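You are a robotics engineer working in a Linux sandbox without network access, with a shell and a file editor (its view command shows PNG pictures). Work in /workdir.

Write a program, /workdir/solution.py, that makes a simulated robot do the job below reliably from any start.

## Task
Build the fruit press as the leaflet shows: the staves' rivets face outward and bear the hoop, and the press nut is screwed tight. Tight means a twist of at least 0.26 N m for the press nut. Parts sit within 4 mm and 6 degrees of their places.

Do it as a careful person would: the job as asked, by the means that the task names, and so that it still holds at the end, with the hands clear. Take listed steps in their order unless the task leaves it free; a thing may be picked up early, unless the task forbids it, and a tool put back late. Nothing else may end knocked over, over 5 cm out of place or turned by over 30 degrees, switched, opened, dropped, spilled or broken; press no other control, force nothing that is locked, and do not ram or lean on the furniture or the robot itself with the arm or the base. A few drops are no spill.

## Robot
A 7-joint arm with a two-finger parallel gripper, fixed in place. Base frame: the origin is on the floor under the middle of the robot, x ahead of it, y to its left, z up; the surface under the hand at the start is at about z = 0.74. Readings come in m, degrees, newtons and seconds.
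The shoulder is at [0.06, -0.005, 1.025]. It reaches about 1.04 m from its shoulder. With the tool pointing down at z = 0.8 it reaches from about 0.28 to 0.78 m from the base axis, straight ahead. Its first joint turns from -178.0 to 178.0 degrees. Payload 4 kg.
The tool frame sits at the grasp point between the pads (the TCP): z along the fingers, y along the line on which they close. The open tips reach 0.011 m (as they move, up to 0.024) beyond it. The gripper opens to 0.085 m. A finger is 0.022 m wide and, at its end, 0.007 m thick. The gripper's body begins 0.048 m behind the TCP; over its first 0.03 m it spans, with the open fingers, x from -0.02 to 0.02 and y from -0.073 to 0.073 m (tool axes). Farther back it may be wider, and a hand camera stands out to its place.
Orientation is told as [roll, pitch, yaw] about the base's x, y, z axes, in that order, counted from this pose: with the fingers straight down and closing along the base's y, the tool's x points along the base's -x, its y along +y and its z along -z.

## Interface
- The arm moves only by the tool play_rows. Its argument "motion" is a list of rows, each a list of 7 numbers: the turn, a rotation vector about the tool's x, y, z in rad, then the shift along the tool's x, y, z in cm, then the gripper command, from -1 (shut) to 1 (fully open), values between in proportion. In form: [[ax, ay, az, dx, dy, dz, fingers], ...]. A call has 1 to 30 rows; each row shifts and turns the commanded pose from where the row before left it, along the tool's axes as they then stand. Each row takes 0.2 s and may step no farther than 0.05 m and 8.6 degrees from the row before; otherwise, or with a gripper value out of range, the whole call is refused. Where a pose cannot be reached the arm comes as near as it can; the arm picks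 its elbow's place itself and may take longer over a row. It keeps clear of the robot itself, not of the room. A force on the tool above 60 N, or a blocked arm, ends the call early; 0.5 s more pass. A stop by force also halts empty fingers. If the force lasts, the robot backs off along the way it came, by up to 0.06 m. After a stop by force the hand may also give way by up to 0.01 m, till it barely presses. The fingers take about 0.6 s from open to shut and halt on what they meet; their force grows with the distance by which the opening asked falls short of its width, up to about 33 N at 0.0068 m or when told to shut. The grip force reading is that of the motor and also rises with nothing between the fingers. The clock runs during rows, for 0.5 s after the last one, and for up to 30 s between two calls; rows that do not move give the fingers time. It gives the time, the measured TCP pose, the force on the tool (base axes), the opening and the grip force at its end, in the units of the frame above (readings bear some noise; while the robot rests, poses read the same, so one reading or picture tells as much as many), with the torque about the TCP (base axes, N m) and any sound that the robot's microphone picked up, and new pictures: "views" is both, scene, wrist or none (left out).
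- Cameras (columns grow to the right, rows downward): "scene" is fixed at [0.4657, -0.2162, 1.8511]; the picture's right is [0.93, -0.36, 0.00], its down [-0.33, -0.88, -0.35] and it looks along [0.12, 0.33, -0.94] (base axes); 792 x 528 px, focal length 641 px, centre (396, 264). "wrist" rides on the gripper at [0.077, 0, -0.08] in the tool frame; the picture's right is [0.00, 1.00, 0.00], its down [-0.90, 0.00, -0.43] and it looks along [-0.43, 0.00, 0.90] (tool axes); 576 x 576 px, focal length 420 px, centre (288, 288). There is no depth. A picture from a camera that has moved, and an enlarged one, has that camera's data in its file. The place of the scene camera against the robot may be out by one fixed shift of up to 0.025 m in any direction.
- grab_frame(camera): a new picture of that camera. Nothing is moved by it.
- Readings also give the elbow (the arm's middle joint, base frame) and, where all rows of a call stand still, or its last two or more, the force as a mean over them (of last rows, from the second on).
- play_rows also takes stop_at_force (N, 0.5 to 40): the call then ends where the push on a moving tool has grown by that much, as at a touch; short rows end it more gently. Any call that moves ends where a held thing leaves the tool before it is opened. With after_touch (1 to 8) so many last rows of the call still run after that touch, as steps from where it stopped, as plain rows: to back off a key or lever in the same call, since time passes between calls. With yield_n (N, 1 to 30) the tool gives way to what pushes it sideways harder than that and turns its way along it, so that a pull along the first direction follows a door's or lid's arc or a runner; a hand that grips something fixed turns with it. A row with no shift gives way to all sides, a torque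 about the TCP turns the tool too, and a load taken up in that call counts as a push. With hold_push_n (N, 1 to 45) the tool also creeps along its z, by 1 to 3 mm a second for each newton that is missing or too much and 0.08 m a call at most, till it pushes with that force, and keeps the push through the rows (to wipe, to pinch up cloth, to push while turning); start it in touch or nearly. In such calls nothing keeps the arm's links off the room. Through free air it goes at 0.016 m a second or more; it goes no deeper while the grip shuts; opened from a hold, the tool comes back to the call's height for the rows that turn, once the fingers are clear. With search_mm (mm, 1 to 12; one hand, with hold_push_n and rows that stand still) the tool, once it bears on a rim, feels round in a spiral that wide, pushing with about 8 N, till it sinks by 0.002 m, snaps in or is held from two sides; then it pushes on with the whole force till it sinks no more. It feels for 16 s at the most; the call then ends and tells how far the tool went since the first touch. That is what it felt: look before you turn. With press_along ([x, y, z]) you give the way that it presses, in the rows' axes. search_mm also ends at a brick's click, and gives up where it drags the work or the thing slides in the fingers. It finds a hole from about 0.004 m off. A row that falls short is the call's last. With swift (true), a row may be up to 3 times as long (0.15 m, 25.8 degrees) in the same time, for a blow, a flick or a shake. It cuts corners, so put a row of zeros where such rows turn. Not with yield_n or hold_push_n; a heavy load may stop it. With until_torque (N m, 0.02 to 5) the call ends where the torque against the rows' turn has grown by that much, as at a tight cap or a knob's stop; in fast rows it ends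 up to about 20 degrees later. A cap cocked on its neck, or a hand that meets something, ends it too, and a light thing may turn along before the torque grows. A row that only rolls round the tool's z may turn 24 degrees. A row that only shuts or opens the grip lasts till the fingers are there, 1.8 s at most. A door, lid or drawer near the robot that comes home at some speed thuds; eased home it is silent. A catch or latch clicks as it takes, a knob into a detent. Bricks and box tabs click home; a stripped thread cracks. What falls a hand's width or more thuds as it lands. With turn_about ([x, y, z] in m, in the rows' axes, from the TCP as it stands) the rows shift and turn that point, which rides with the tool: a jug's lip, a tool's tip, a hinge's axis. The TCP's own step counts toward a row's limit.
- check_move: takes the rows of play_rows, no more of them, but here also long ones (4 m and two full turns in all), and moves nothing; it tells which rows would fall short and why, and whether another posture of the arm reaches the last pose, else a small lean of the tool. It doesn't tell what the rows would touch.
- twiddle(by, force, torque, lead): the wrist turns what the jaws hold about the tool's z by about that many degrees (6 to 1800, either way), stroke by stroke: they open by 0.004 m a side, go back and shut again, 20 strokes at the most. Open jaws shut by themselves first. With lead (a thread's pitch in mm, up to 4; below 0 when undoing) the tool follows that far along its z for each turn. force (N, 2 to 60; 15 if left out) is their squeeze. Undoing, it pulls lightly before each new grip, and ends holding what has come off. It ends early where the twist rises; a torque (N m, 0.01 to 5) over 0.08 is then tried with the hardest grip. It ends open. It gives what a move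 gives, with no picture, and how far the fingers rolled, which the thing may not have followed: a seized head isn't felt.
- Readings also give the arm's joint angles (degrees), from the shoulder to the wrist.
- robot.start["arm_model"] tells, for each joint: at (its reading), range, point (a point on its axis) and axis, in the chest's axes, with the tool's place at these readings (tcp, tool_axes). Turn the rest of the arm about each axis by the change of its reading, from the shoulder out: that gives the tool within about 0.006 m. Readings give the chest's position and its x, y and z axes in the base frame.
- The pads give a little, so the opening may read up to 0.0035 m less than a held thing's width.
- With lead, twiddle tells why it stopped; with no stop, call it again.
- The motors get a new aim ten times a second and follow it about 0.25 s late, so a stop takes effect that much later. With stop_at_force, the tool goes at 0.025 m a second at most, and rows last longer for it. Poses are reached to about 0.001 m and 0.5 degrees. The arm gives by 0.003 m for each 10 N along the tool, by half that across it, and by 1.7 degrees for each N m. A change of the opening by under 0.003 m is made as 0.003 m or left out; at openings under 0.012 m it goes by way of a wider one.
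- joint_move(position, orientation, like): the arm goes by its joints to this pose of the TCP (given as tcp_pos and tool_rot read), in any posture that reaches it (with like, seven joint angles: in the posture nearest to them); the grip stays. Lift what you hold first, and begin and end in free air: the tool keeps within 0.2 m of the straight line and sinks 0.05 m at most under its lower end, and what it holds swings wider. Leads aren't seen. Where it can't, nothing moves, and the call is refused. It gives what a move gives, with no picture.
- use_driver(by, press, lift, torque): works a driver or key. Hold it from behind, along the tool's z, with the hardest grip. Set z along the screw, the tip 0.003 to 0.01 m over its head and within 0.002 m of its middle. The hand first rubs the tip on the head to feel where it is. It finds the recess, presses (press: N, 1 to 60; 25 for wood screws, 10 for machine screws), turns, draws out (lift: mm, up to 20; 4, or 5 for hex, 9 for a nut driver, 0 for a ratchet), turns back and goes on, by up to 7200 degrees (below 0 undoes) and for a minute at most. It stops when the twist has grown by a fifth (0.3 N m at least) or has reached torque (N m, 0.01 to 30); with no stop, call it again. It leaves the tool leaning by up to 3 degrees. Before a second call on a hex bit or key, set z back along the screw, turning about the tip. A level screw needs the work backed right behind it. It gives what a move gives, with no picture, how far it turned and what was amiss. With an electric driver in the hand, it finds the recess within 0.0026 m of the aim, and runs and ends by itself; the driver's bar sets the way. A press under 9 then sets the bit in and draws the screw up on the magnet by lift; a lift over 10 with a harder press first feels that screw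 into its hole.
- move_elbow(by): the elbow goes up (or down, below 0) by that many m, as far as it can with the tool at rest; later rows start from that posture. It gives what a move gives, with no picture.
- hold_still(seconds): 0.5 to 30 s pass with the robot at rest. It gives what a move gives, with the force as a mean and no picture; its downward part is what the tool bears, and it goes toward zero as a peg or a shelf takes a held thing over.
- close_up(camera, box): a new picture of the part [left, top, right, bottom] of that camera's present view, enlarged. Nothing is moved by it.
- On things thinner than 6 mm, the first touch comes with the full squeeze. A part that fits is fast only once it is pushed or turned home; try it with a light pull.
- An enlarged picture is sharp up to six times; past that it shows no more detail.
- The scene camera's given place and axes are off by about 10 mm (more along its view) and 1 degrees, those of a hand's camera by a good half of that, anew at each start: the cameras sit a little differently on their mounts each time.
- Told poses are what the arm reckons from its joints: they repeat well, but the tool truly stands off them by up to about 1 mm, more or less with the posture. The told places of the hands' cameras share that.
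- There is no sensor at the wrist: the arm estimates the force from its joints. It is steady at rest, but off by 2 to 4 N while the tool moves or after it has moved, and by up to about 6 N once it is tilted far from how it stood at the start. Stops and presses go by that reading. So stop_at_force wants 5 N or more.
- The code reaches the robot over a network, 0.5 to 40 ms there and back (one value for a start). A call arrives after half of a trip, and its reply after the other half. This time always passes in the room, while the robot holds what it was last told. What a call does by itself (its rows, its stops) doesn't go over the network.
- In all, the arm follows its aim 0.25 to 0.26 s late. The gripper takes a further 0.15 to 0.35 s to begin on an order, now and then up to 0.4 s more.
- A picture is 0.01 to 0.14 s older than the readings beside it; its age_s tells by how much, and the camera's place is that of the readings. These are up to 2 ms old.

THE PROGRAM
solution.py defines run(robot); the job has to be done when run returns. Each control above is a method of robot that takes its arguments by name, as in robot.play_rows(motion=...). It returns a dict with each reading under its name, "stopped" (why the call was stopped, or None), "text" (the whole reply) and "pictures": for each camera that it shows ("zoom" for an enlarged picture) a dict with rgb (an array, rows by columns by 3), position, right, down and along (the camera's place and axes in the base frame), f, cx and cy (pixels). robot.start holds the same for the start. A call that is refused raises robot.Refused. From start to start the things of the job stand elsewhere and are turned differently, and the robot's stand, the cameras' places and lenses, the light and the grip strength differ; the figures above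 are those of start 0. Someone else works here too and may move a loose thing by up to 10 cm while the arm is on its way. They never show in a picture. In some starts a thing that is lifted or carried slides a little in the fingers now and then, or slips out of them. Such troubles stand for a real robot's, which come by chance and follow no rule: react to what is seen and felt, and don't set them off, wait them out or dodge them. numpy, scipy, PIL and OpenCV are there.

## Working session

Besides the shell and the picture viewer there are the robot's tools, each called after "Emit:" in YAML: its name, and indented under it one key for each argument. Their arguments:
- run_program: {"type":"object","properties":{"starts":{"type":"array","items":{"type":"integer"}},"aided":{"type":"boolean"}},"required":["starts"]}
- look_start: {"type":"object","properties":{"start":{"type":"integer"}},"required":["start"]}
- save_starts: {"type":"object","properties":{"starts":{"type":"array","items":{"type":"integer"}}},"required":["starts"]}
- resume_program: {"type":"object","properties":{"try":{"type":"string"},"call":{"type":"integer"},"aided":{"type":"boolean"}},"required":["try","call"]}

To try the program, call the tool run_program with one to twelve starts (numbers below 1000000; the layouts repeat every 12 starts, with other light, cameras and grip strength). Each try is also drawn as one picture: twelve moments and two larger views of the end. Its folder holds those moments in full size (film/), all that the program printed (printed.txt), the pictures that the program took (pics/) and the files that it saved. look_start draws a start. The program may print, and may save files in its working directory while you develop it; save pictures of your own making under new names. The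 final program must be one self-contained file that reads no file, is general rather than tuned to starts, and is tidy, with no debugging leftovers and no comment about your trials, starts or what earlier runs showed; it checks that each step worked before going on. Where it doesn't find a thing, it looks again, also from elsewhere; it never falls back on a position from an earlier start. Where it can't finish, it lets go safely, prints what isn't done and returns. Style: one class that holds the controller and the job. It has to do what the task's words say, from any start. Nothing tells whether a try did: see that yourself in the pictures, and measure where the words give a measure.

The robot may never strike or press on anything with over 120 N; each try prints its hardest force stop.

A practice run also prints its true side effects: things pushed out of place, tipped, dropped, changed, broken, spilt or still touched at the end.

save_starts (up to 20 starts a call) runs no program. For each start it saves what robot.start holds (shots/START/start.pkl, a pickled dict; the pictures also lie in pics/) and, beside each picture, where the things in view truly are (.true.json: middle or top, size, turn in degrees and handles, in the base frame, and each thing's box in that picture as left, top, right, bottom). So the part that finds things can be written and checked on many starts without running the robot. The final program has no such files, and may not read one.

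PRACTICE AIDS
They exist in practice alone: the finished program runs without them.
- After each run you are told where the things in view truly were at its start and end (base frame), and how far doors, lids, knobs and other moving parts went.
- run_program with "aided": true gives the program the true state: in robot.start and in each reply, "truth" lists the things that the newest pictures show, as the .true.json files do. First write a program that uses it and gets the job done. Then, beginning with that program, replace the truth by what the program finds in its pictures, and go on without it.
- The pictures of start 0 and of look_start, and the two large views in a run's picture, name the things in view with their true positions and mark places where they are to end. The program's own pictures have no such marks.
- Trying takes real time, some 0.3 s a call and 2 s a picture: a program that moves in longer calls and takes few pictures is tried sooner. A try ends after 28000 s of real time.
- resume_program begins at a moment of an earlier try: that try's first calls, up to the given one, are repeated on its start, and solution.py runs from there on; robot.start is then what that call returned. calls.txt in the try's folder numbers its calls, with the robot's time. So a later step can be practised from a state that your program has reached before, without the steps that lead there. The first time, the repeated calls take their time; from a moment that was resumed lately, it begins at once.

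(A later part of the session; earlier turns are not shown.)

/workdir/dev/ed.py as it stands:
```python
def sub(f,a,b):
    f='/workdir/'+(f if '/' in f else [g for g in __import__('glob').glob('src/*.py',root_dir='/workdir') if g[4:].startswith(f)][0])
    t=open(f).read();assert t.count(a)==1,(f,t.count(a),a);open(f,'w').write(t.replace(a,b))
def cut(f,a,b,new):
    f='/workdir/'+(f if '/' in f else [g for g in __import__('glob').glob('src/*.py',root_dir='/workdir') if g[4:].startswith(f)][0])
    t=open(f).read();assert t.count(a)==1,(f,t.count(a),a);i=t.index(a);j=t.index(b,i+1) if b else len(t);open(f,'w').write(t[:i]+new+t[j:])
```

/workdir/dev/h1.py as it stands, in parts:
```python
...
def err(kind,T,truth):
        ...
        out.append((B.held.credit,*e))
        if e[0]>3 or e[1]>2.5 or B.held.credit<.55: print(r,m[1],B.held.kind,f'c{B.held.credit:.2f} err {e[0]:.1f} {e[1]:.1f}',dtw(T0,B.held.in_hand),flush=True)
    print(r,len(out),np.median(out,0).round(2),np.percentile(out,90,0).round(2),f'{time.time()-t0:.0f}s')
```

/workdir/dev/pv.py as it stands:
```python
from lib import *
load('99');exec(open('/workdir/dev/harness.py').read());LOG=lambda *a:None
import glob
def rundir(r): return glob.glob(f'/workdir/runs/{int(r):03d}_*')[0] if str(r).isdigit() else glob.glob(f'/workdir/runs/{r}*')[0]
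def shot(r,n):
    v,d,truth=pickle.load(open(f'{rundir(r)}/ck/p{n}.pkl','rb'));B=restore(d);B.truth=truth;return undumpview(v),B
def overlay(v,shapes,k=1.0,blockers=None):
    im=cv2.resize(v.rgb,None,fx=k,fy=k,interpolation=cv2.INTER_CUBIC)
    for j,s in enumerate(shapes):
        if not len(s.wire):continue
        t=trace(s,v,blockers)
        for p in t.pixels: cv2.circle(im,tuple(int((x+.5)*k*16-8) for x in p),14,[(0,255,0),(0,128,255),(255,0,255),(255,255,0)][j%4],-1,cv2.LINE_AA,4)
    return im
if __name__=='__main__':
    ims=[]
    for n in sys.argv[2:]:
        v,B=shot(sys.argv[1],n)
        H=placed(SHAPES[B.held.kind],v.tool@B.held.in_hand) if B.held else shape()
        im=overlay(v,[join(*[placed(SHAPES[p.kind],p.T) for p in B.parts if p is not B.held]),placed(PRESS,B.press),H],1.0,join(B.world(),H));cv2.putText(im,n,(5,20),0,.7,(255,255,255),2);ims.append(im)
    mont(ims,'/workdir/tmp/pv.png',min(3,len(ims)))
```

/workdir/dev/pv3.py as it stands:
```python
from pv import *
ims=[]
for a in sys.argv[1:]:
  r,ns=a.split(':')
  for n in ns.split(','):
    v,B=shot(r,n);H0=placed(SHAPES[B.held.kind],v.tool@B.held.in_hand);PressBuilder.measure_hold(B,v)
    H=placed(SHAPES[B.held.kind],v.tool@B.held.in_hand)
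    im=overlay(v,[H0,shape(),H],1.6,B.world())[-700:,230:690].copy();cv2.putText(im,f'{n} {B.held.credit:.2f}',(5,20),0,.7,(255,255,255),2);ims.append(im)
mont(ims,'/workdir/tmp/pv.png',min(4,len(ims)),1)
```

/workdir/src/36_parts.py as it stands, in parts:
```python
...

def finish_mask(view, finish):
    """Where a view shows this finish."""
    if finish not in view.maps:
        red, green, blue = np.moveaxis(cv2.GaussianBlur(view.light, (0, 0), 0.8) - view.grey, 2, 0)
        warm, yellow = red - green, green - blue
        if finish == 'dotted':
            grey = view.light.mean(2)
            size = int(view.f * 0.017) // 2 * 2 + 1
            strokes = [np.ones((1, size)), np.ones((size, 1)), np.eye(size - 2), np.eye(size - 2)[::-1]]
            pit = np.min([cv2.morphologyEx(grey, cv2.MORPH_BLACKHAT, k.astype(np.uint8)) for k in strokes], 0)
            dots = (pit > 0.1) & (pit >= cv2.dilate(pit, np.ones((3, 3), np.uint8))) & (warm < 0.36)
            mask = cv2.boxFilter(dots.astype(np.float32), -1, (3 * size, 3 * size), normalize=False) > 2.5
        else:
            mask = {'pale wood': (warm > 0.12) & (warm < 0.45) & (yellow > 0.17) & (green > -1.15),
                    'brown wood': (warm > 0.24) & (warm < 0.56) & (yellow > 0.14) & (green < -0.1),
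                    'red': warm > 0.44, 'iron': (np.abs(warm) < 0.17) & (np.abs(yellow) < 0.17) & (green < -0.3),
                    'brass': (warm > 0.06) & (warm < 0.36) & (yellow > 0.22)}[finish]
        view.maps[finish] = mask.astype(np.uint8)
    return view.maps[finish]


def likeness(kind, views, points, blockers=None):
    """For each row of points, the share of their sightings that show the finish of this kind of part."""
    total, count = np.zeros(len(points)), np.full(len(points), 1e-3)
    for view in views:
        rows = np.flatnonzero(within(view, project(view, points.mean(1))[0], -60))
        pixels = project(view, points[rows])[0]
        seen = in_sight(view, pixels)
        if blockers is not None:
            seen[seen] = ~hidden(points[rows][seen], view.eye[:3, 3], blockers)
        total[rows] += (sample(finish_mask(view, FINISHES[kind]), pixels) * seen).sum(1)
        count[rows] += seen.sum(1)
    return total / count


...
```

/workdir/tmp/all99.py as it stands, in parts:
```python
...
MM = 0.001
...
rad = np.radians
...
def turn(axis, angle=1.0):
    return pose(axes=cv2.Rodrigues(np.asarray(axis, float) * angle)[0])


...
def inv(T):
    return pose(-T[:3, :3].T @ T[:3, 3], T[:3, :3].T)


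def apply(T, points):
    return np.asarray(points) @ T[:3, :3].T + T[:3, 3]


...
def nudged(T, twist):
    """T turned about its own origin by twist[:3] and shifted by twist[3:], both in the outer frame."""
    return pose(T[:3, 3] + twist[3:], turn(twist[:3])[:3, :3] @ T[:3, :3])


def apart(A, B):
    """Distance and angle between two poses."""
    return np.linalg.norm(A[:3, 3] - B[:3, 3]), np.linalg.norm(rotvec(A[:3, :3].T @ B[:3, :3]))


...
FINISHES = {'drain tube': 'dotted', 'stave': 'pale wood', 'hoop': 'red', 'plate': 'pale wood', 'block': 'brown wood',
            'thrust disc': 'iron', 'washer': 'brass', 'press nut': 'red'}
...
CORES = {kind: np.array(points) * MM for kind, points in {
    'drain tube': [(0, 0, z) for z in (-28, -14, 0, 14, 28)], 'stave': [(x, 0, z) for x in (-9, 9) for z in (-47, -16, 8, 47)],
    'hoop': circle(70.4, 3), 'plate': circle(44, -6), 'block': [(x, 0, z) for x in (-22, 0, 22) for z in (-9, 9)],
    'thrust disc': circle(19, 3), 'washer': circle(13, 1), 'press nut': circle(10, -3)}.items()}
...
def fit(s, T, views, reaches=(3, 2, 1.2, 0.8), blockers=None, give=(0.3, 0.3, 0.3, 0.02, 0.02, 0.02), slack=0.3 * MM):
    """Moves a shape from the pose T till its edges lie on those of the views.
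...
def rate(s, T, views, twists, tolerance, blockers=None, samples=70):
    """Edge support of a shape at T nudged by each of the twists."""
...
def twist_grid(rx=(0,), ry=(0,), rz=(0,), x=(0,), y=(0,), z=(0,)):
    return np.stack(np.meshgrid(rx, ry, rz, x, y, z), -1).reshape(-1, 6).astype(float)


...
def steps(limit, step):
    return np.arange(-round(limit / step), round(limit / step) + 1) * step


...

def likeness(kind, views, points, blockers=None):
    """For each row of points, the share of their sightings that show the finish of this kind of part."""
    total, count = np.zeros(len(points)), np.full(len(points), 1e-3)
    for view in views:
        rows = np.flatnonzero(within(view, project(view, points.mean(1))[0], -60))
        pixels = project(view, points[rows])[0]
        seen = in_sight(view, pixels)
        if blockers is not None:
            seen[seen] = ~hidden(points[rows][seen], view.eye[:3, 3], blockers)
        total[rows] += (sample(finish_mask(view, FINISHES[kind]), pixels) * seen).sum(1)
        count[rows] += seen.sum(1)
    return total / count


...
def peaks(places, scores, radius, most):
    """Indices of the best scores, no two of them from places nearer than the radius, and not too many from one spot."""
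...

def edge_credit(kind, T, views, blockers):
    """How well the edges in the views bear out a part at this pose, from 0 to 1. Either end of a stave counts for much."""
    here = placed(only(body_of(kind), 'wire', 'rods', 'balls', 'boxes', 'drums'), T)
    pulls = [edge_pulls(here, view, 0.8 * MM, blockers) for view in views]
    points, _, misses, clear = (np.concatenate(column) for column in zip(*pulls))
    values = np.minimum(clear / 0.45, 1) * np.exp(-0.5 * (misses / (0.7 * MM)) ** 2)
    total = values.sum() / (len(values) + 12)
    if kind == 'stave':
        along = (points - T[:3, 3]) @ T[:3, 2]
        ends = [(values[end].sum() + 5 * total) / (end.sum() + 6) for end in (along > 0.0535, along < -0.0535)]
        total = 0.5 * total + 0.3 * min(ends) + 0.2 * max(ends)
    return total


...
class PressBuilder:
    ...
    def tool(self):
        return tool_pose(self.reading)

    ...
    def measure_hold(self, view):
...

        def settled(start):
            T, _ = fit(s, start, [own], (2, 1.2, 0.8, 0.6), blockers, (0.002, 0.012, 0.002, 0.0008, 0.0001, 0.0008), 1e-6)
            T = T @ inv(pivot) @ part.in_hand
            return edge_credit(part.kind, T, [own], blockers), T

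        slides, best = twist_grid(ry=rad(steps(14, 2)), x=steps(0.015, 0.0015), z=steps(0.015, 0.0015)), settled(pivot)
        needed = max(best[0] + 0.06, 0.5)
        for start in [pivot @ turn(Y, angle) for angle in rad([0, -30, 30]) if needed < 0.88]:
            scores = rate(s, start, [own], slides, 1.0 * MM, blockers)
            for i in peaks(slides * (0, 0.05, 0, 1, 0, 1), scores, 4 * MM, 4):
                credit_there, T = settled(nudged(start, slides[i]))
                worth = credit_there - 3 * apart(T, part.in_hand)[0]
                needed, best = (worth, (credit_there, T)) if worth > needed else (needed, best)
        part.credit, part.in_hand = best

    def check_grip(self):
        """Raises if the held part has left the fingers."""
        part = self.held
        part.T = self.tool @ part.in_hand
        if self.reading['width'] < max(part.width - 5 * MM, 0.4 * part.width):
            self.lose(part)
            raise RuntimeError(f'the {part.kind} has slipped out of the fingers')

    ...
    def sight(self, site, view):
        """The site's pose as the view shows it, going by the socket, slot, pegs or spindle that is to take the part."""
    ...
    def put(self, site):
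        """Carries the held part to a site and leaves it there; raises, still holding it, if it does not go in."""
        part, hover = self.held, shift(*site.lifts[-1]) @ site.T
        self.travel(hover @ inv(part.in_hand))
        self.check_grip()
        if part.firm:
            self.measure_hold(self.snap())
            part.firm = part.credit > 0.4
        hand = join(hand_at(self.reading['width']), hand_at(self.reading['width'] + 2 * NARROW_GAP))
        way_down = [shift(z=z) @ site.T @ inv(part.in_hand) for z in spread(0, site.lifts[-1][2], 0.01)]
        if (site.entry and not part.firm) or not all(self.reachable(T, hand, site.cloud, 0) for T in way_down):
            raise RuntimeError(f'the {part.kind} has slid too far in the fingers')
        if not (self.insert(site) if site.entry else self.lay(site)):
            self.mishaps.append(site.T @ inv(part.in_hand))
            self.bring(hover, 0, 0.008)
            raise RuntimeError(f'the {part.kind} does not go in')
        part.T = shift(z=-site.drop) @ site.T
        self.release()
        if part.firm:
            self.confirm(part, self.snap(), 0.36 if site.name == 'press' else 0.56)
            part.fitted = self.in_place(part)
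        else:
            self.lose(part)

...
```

View /workdir/tmp/pv.png

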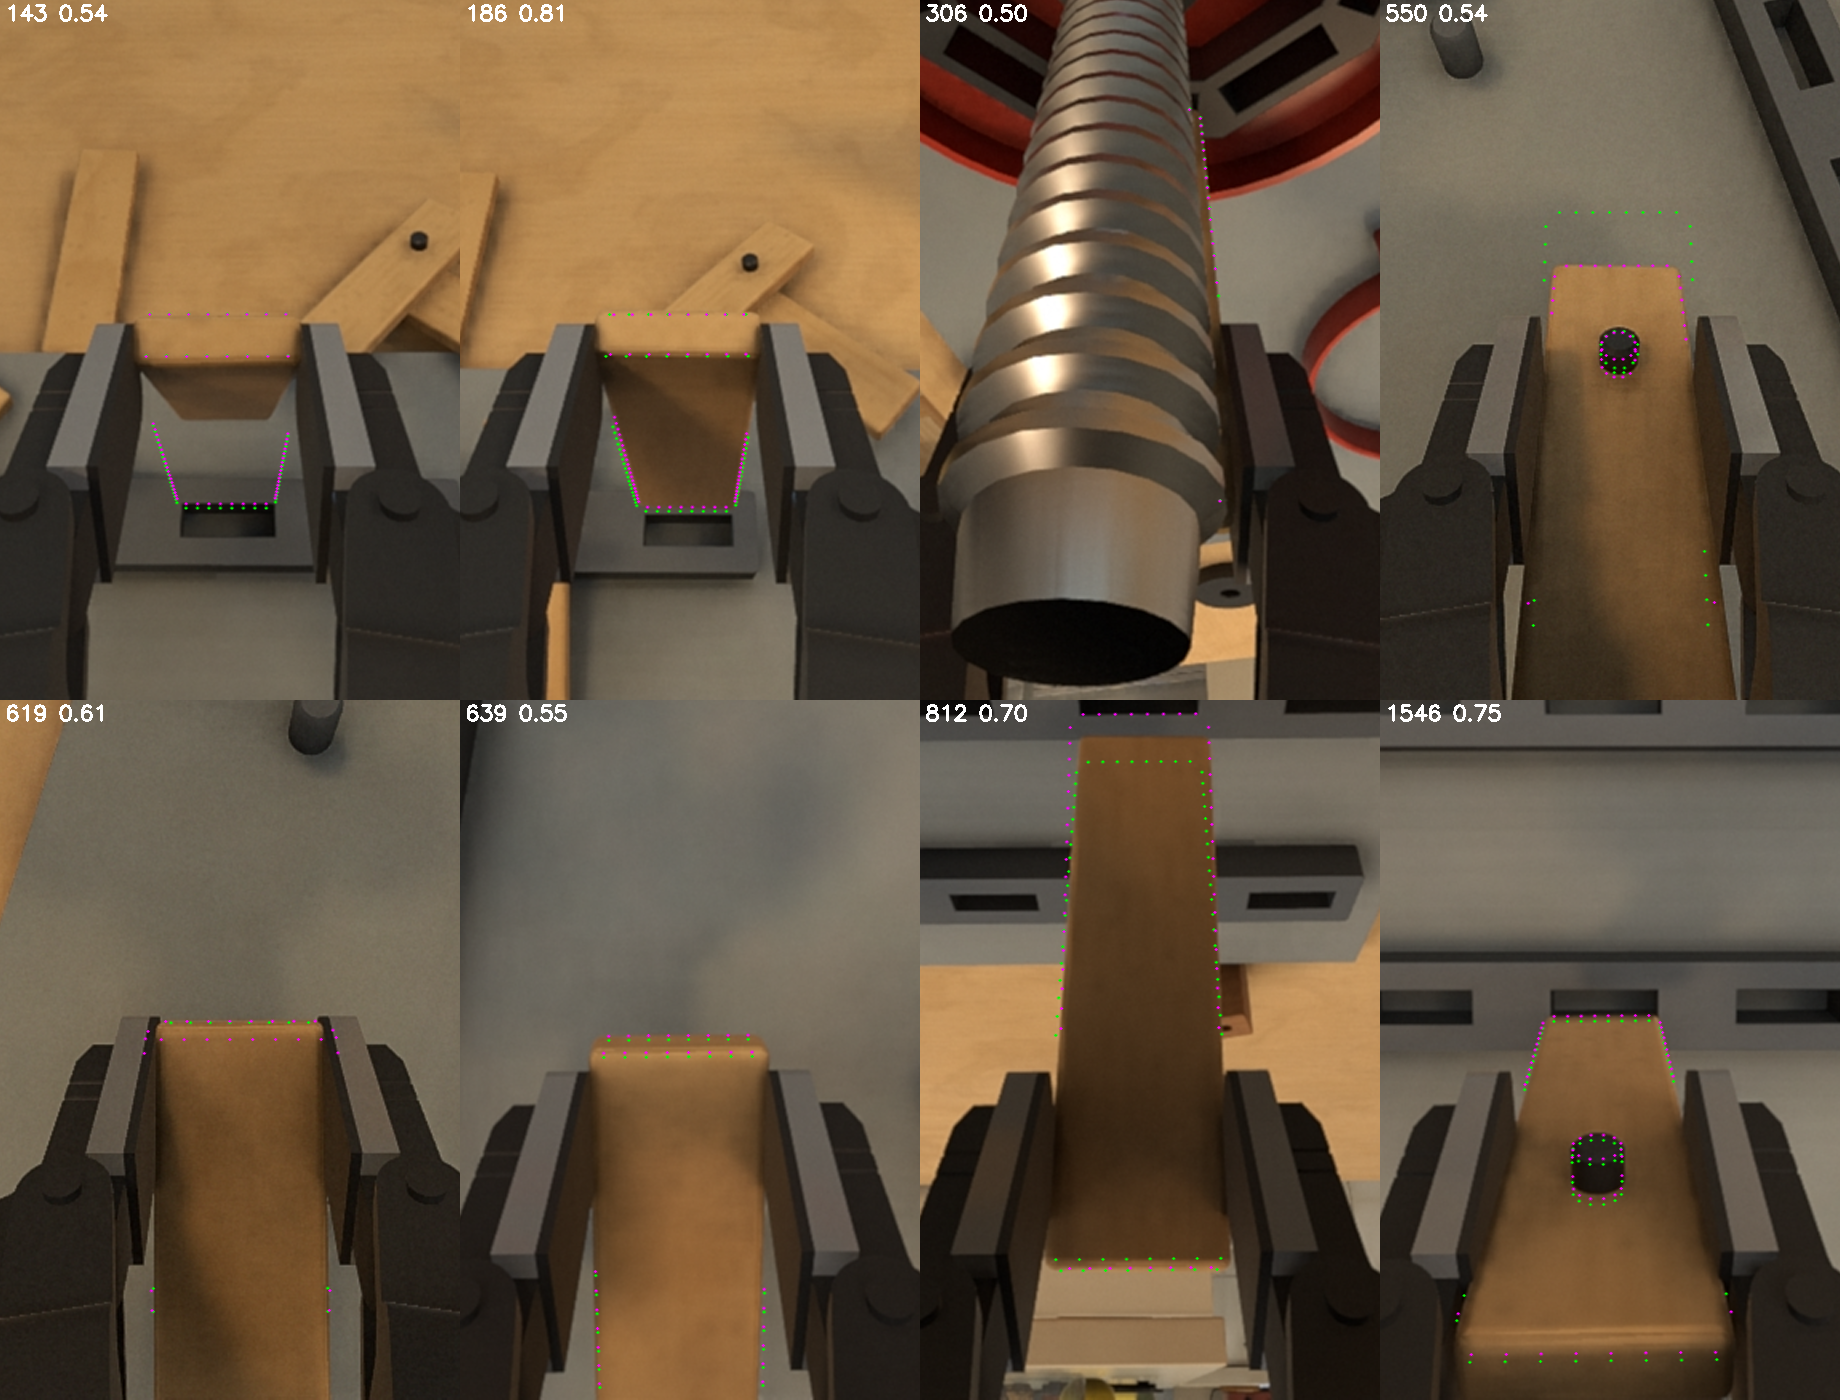

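```bash
cd /workdir/dev; python3 - <<'E'
from ed import *
sub('36','''def edge_credit(kind, T, views, blockers):
    """How well the edges in the views bear out a part at this pose, from 0 to 1. Either end of a stave counts for much."""''','''def edge_credit(kind, T, views, blockers, trust=0.0):
    """How well the edges in the views bear out a part at this pose, from 0 to 1; trust is the credit if none is in sight.

    Either end of a stave counts for much."""''')
sub('36',"total = values.sum() / (len(values) + 12)","total = (values.sum() + 12 * trust) / (len(values) + 12)")
sub('36','''def likeness(kind, views, points, blockers=None):
    """For each row of points, the share of their sightings that show the finish of this kind of part."""
    total, count = np.zeros(len(points)), np.full(len(points), 1e-3)''','''def likeness(kind, views, points, blockers=None, trust=0.0):
    """For each row of points, the share of their sightings that show the finish of this kind of part."""
    total, count = np.full(len(points), float(trust)), np.full(len(points), 1e-3 + trust)''')
cut('60',"        def settled(start):","    def check_grip",'''        def settled(start):
            T, _ = fit(s, start, [own], (2, 1.2, 0.8, 0.6), blockers, (0.002, 0.012, 0.002, 0.0008, 0.0001, 0.0008), 1e-6)
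            T = T @ inv(pivot) @ part.in_hand
            alike = likeness('stave', [own], apply(T, CORES['stave'])[None], blockers, 1)[0] if part.kind == 'stave' else 1
            return edge_credit(part.kind, T, [own], blockers, 0.7) * min(1, 0.3 + 0.8 * alike), T

        slides, best = twist_grid(ry=rad(steps(14, 2)), x=steps(0.015, 0.0015), z=steps(0.015, 0.0015)), settled(pivot)
        needed = best[0] + 0.08
        for start in [pivot @ turn(Y, angle) for angle in rad([0, -30, 30]) if needed < 0.86]:
            scores = rate(s, start, [own], slides, 1.0 * MM, blockers)
            for i in peaks(slides * (0, 0.05, 0, 1, 0, 1), scores, 4 * MM, 5):
                credit_there, T = settled(nudged(start, slides[i]))
                worth = credit_there - 3 * apart(T, part.in_hand)[0]
                needed, best = (worth, (credit_there, T)) if worth > needed else (needed, best)
        part.credit, part.in_hand = best

''')
sub('60',"part.firm = part.credit > 0.4","part.firm = part.credit > 0.52")
sub('dev/h1.py',"or B.held.credit<.55: print(r,m[1],B.held.kind,f'c{B.held.credit:.2f} err {e[0]:.1f} {e[1]:.1f}'","or B.held.credit<.7 or apart(T0,B.held.in_hand)[0]>.003: print(r,m[1],B.held.kind,f'c{B.held.credit:.2f} err {e[0]:.1f} {e[1]:.1f} prior',np.round(err(B.held.kind,v.tool@T0,B.truth),1)")
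E
export OMP_NUM_THREADS=1 OPENBLAS_NUM_THREADS=1; (python3 h1.py 021_start3 > ../tmp/o1 &  python3 h1.py 021_start2 021_start7 021_start10 014_start0 014_start1 014_start2 014_start4 > ../tmp/o2; wait); cat ../tmp/o1 ../tmp/o2
```

```text
021_start3 153 stave c0.64 err 0.1 0.3 prior [0.1 0.3] [0.0, 0.0, 0.0] [0.0, 0.0, 0.0]
021_start3 159 stave c0.80 err 14.5 3.9 prior [0.3 0.1] [0.0, 3.8, -0.0] [11.2, -0.0, 8.4]
021_start3 169 stave c0.87 err 2.4 0.9 prior [18.9  2.7] [-0.0, -2.0, 0.0] [-15.2, 0.0, -11.0]
021_start3 230 stave c0.64 err 1.4 0.8 prior [1.4 0.8] [0.0, 0.0, 0.0] [0.0, 0.0, 0.0]
021_start3 242 stave c0.64 err 1.4 0.5 prior [1.4 0.5] [0.0, 0.0, 0.0] [0.0, 0.0, 0.0]
021_start3 248 stave c0.64 err 2.8 0.5 prior [2.8 0.5] [0.0, 0.0, 0.0] [0.0, 0.0, 0.0]
021_start3 258 stave c0.91 err 2.2 1.1 prior [2.9 0.3] [0.1, 1.5, -0.0] [-2.0, -0.1, 4.5]
021_start3 347 stave c0.64 err 1.3 0.4 prior [1.3 0.4] [0.0, 0.0, 0.0] [0.0, 0.0, 0.0]
021_start3 456 stave c0.73 err 3.0 0.5 prior [2.9 0.5] [-0.0, -0.0, 0.0] [0.4, 0.0, 0.1]
021_start3 527 stave c0.78 err 3.0 0.5 prior [2.9 0.4] [-0.0, 0.1, -0.0] [0.1, -0.0, -0.0]
021_start3 766 stave c0.91 err 2.0 3.0 prior [2.6 3. ] [-0.1, 0.0, 0.0] [0.2, 0.1, -0.7]
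021_start3 812 stave c0.79 err 1.1 9.0 prior [1.  8.6] [-0.1, 18.4, 0.1] [-0.4, 0.2, 0.5]
021_start3 816 stave c0.85 err 0.7 2.1 prior [2.6 3.9] [-0.2, -1.7, 0.1] [1.7, 0.3, -3.3]
021_start3 891 stave c0.90 err 2.7 3.6 prior [1.3 4.7] [-0.0, -1.2, 0.0] [-0.7, 0.0, 1.7]
021_start3 912 stave c0.91 err 1.1 2.6 prior [1.3 8.9] [-0.1, 6.4, 0.0] [1.1, 0.1, 1.1]
021_start3 916 stave c0.88 err 2.1 5.1 prior [1.7 5. ] [-0.0, 0.1, 0.0] [0.2, 0.1, -0.5]
021_start3 941 stave c0.92 err 0.5 1.1 prior [1.4 5. ] [-0.2, -3.9, 0.1] [3.0, 0.3, -4.3]
021_start3 991 stave c0.92 err 0.7 1.0 prior [1.2 4.9] [-0.1, -3.9, 0.1] [3.0, 0.1, -4.3]
021_start3 1016 stave c0.92 err 1.8 3.1 prior [2.5 3.1] [-0.0, 0.0, 0.0] [0.3, 0.0, -0.7]
021_start3 1373 stave c0.83 err 2.1 0.6 prior [2.5 2.7] [-0.1, 2.2, -0.0] [-4.1, 0.1, 0.5]
021_start3 1546 stave c0.86 err 3.2 0.4 prior [3.9 0.9] [-0.0, 0.5, -0.0] [0.4, 0.0, 1.0]
021_start3 1550 stave c0.88 err 3.1 0.3 prior [3.5 0.1] [-0.0, 0.2, -0.0] [-0.3, 0.0, 0.4]
021_start3 140 [0.88 1.06 0.41] [0.91 2.32 1.59] 18s
021_start2 143 stave c0.35 err 12.5 14.2 prior [13.  14.8] [0.0, 0.7, 0.0] [0.3, -0.0, 0.5]
021_start2 147 stave c0.76 err 15.4 11.7 prior [12.8 13.6] [0.0, 26.0, -0.0] [9.0, -0.0, 28.0]
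021_start2 186 stave c0.88 err 5.5 0.2 prior [1. 0.] [-0.0, -0.2, -0.0] [-3.2, 0.1, 4.8]
021_start2 190 stave c0.85 err 5.2 0.5 prior [5.2 0.4] [0.0, -0.2, 0.1] [-0.1, -0.1, -0.1]
021_start2 922 block c0.87 err 0.9 0.2 prior [5.1 0.7] [0.0, 1.5, -0.0] [0.1, -0.0, 4.3]
021_start2 970 block c0.87 err 0.4 2.6 prior [1.5 4.8] [0.0, 7.4, -0.0] [1.3, -0.1, 0.2]
021_start2 1027 thrust disc c0.87 err 3.1 1.9 prior [4.8 0.2] [-0.0, -2.2, -0.0] [-1.0, -0.0, 6.7]
021_start2 70 [0.86 0.86 0.36] [0.92 2.07 1.42] 10s
021_start7 550 stave c0.72 err 14.6 18.2 prior [ 9.2 31.7] [-0.0, -14.0, 0.0] [-6.3, -0.0, -2.0]
021_start7 553 stave c0.82 err 9.7 8.8 prior [15.3 12.8] [0.0, -4.1, -0.0] [4.5, 0.0, -3.6]
021_start7 49 [0.88 0.95 0.3 ] [0.93 1.36 0.86] 2s
021_start10 222 stave c0.76 err 14.2 15.2 prior [1.4 0.8] [0.0, 16.0, -0.0] [3.5, -0.0, 18.3]
021_start10 226 stave c0.67 err 1.1 0.7 prior [0.8 0.8] [0.1, 0.0, 0.1] [-0.3, -0.2, 0.2]
021_start10 384 stave c0.70 err 1.1 0.2 prior [1.1 0.1] [0.0, 0.1, 0.1] [-0.4, -0.0, 0.1]
021_start10 33 [0.87 0.79 0.27] [0.91 1.54 0.52] 3s
014_start0 10 [0.91 1.03 0.3 ] [0.92 1.37 0.71] 0s
014_start1 10 [0.9  1.02 0.46] [0.93 1.54 0.73] 1s
014_start2 171 block c0.89 err 6.0 8.8 prior [9.1 2.7] [-0.0, 12.1, 0.0] [-3.8, -0.0, 0.5]
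014_start2 14 [0.89 0.79 0.22] [0.92 1.74 0.7 ] 1s
014_start4 10 [0.91 0.69 0.35] [0.94 0.96 0.5 ] 0s
```

```bash
cd /workdir/dev; python3 pv3.py 021_start10:222,226,384 021_start2:147
```

```text
(no output)
```

View /workdir/tmp/pv.png

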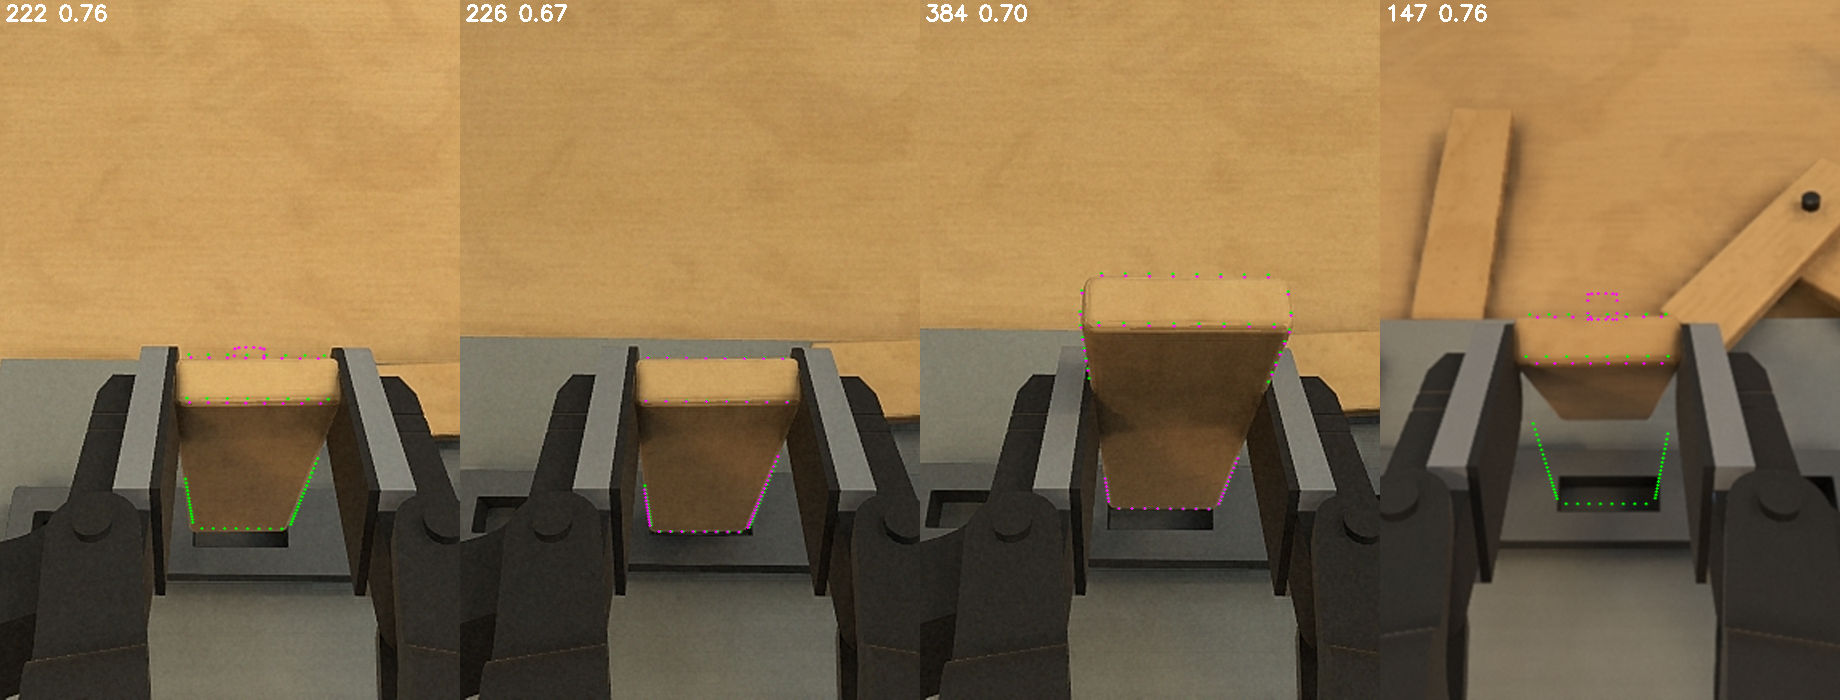

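```bash
cd /workdir/dev; python3 - <<'E'
from ed import *
cut('60',"        def settled(start):","    def check_grip",'''        def settled(start, trust):
            T, _ = fit(s, start, [own], (2, 1.2, 0.8, 0.6), blockers, (0.002, 0.012, 0.002, 0.0008, 0.0001, 0.0008), 1e-6)
            T = T @ inv(pivot) @ part.in_hand
            alike = likeness('wood', [own], apply(T, CORES['stave'])[None], blockers, 1)[0] if part.kind == 'stave' else 1
            return edge_credit(part.kind, T, [own], blockers, trust) * min(1, 0.3 + 0.8 * alike), T

        slides, best = twist_grid(ry=rad(steps(14, 2)), x=steps(0.015, 0.0015), z=steps(0.015, 0.0015)), settled(pivot, 0.7)
        needed = best[0] + 0.06
        for start in [pivot @ turn(Y, angle) for angle in rad([0, -30, 30]) if needed < 0.82]:
            scores = rate(s, start, [own], slides, 1.0 * MM, blockers)
            for i in peaks(slides * (0, 0.05, 0, 1, 0, 1), scores, 4 * MM, 6):
                credit_there, T = settled(nudged(start, slides[i]), 0.2)
                worth = credit_there - 5 * np.linalg.norm(slides[i, 3:])
                needed, best = (worth, (credit_there, T)) if worth > needed else (needed, best)
        part.credit, part.in_hand = best

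''')
sub('36',"""def likeness(kind, views, points, blockers=None, trust=0.0):
    \"\"\"For each row of points, the share of their sightings that show the finish of this kind of part.\"\"\"""","""def likeness(finish, views, points, blockers=None, trust=0.0):
    \"\"\"For each row of points, the share of their sightings that show this finish.\"\"\"""")
sub('36',"finish_mask(view, FINISHES[kind])","finish_mask(view, finish)")
t=open('/workdir/src/36_parts.py').read().replace("likeness(kind,","likeness(FINISHES[kind],").replace("likeness('stave',","likeness('pale wood',");open('/workdir/src/36_parts.py','w').write(t)
sub('36',"'red': warm > 0.44,","'wood': (warm > 0.1) & (yellow > 0.1), 'red': warm > 0.44,\n                   ")
E
export OMP_NUM_THREADS=1 OPENBLAS_NUM_THREADS=1; (python3 h1.py 021_start3 > ../tmp/o1 &  python3 h1.py 021_start2 021_start7 021_start10 014_start0 014_start1 014_start2 014_start4 > ../tmp/o2; wait); cat ../tmp/o1 ../tmp/o2
```

```text
021_start3 153 stave c0.64 err 0.1 0.3 prior [0.1 0.3] [0.0, 0.0, 0.0] [0.0, 0.0, 0.0]
021_start3 159 stave c0.58 err 0.3 0.1 prior [0.3 0.1] [0.0, -0.0, -0.0] [-0.1, -0.0, 0.0]
021_start3 169 stave c0.82 err 2.4 0.9 prior [18.9  2.7] [-0.0, -2.0, 0.0] [-15.2, 0.0, -11.0]
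021_start3 230 stave c0.64 err 1.4 0.8 prior [1.4 0.8] [0.0, 0.0, 0.0] [0.0, 0.0, 0.0]
021_start3 242 stave c0.64 err 1.4 0.5 prior [1.4 0.5] [0.0, 0.0, 0.0] [0.0, 0.0, 0.0]
021_start3 248 stave c0.64 err 2.8 0.5 prior [2.8 0.5] [0.0, 0.0, 0.0] [0.0, 0.0, 0.0]
021_start3 283 stave c0.76 err 2.0 2.8 prior [1.6 2.4] [-0.2, 0.7, 0.0] [0.3, 0.2, 0.4]
021_start3 347 stave c0.64 err 1.3 0.4 prior [1.3 0.4] [0.0, 0.0, 0.0] [0.0, 0.0, 0.0]
021_start3 456 stave c0.73 err 3.0 0.5 prior [2.9 0.5] [-0.0, -0.0, 0.0] [0.4, 0.0, 0.1]
021_start3 527 stave c0.79 err 3.0 0.5 prior [2.9 0.4] [-0.0, 0.1, -0.0] [0.1, -0.0, -0.0]
021_start3 766 stave c0.91 err 2.0 3.0 prior [2.6 3. ] [-0.1, 0.0, 0.0] [0.2, 0.1, -0.7]
021_start3 812 stave c0.73 err 1.4 2.8 prior [1.  8.6] [-0.1, 6.5, 0.1] [1.5, 0.2, 0.7]
021_start3 816 stave c0.79 err 0.7 2.1 prior [2.6 3.9] [-0.2, -1.7, 0.1] [1.7, 0.3, -3.3]
021_start3 891 stave c0.90 err 2.7 3.6 prior [1.3 4.7] [-0.0, -1.2, 0.0] [-0.7, 0.0, 1.7]
021_start3 912 stave c0.85 err 1.1 2.6 prior [1.3 8.9] [-0.1, 6.4, 0.0] [1.1, 0.1, 1.1]
021_start3 916 stave c0.88 err 2.1 5.1 prior [1.7 5. ] [-0.0, 0.1, 0.0] [0.2, 0.1, -0.5]
021_start3 941 stave c0.85 err 0.5 1.1 prior [1.4 5. ] [-0.2, -3.9, 0.1] [3.0, 0.3, -4.3]
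021_start3 991 stave c0.77 err 1.2 4.9 prior [1.2 4.9] [-0.0, 0.1, 0.0] [0.2, 0.1, -0.2]
021_start3 1016 stave c0.92 err 1.8 3.1 prior [2.5 3.1] [-0.0, 0.0, 0.0] [0.3, 0.0, -0.7]
021_start3 1373 stave c0.71 err 2.1 0.6 prior [2.5 2.7] [-0.1, 2.2, -0.0] [-4.1, 0.1, 0.5]
021_start3 1546 stave c0.86 err 3.2 0.4 prior [3.9 0.9] [-0.0, 0.5, -0.0] [0.4, 0.0, 1.0]
021_start3 1550 stave c0.88 err 3.1 0.3 prior [3.5 0.1] [-0.0, 0.2, -0.0] [-0.3, 0.0, 0.4]
021_start3 140 [0.86 1.08 0.41] [0.91 2.31 1.73] 17s
021_start2 143 stave c0.68 err 5.0 0.7 prior [13.  14.8] [0.1, 14.2, 0.0] [4.7, -0.1, 13.8]
021_start2 147 stave c0.72 err 4.4 0.4 prior [12.8 13.6] [0.1, 13.9, 0.0] [5.4, -0.1, 12.5]
021_start2 186 stave c0.83 err 5.5 0.2 prior [1. 0.] [-0.0, -0.2, -0.0] [-3.2, 0.1, 4.8]
021_start2 190 stave c0.85 err 5.2 0.5 prior [5.2 0.4] [0.0, -0.2, 0.1] [-0.1, -0.1, -0.1]
021_start2 922 block c0.81 err 0.9 0.2 prior [5.1 0.7] [0.0, 1.5, -0.0] [0.1, -0.0, 4.3]
021_start2 958 block c0.76 err 1.8 5.4 prior [2.1 5.7] [0.0, 0.3, -0.0] [-0.0, 0.0, 0.5]
021_start2 970 block c0.75 err 1.5 4.2 prior [1.5 4.8] [0.0, 0.5, -0.0] [0.0, -0.0, 0.2]
021_start2 976 block c0.76 err 1.3 3.4 prior [1.6 3.9] [0.0, 0.5, -0.0] [0.9, -0.0, 0.2]
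021_start2 982 block c0.76 err 0.8 3.1 prior [1.2 3.5] [0.0, 0.4, -0.0] [0.3, -0.0, -0.4]
021_start2 988 block c0.77 err 1.0 3.4 prior [1.1 3.7] [0.0, 0.3, -0.0] [0.1, -0.0, -0.1]
021_start2 1027 thrust disc c0.80 err 3.1 1.9 prior [4.8 0.2] [-0.0, -2.2, -0.0] [-1.0, -0.0, 6.7]
021_start2 70 [0.85 0.87 0.37] [0.91 1.94 1.86] 8s
021_start7 550 stave c0.65 err 9.8 8.4 prior [ 9.2 31.7] [-0.0, -23.9, 0.0] [-1.3, -0.0, -0.8]
021_start7 553 stave c0.69 err 15.1 12.9 prior [15.3 12.8] [-0.0, 0.0, 0.0] [0.1, -0.0, -0.1]
021_start7 49 [0.89 0.95 0.3 ] [0.93 1.36 0.86] 2s
021_start10 33 [0.88 0.79 0.27] [0.92 1.11 0.52] 1s
014_start0 10 [0.91 1.03 0.3 ] [0.92 1.37 0.71] 0s
014_start1 10 [0.9  1.02 0.46] [0.93 1.54 0.73] 1s
014_start2 171 block c0.74 err 6.0 8.8 prior [9.1 2.7] [-0.0, 12.1, 0.0] [-3.8, -0.0, 0.5]
014_start2 14 [0.89 0.79 0.22] [0.92 1.74 0.7 ] 1s
014_start4 10 [0.91 0.69 0.35] [0.94 0.96 0.5 ] 0s
```

```bash
cd /workdir; ls; ls src dev tmp | head -120; wc -l src/*
```

```text
data
dev
mont.py
pics
runs
shots
solution.py
src
start0
tmp
dev:
b1.py
ba.py
both.sh
build.py
d1.py
d2.py
d3.py
d4.py
d5.py
d6.py
d7.py
d8.py
ed.py
ex_base.py
g1.py
geo.py
geo1.py
geo2.py
geo3.py
geo4.py
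geo5.py
geo6.py
grip.py
h1.py
h2.py
harness.py
he8.pkl
he8_0.99.pkl
he8_0.995.pkl
he8_1.pkl
lib.py
n1.py
n2.py
n3.py
n4.py
p1.py
p2.py
p3.py
p4.py
pick.py
plot.py
pv.py
pv2.py
pv3.py
r1.py
r2.py
res.sh
seg.sh
show.py
st.py
sum.sh
t0.py
t1.py
t2.py
t3.py
t_arm.py
t_prec.py
t_survey.py
t_under.py
v1.py
v2.py
v3.py
v4.py
v5.py
v6.py
v7.py

src:
10_math.py
20_shapes.py
25_things.py
30_vision.py
32_search.py
34_find.py
36_parts.py
40_arm.py
45_grasps.py
50_class.py
55_plan.py
60_act.py
70_job.py

tmp:
a.png
all55.py
all99.py
m.png
m2.png
o1
o2
p1.out
p2.png
pv.png
scenes0.png
scenes1.png
scenes2.png
src_bak1
src_bak2
t_res.py
    83 src/10_math.py
   102 src/20_shapes.py
   141 src/25_things.py
   204 src/30_vision.py
   123 src/32_search.py
    22 src/34_find.py
   372 src/36_parts.py
    93 src/40_arm.py
   191 src/45_grasps.py
   327 src/50_class.py
   234 src/55_plan.py
   231 src/60_act.py
    52 src/70_job.py
  2175 total
```

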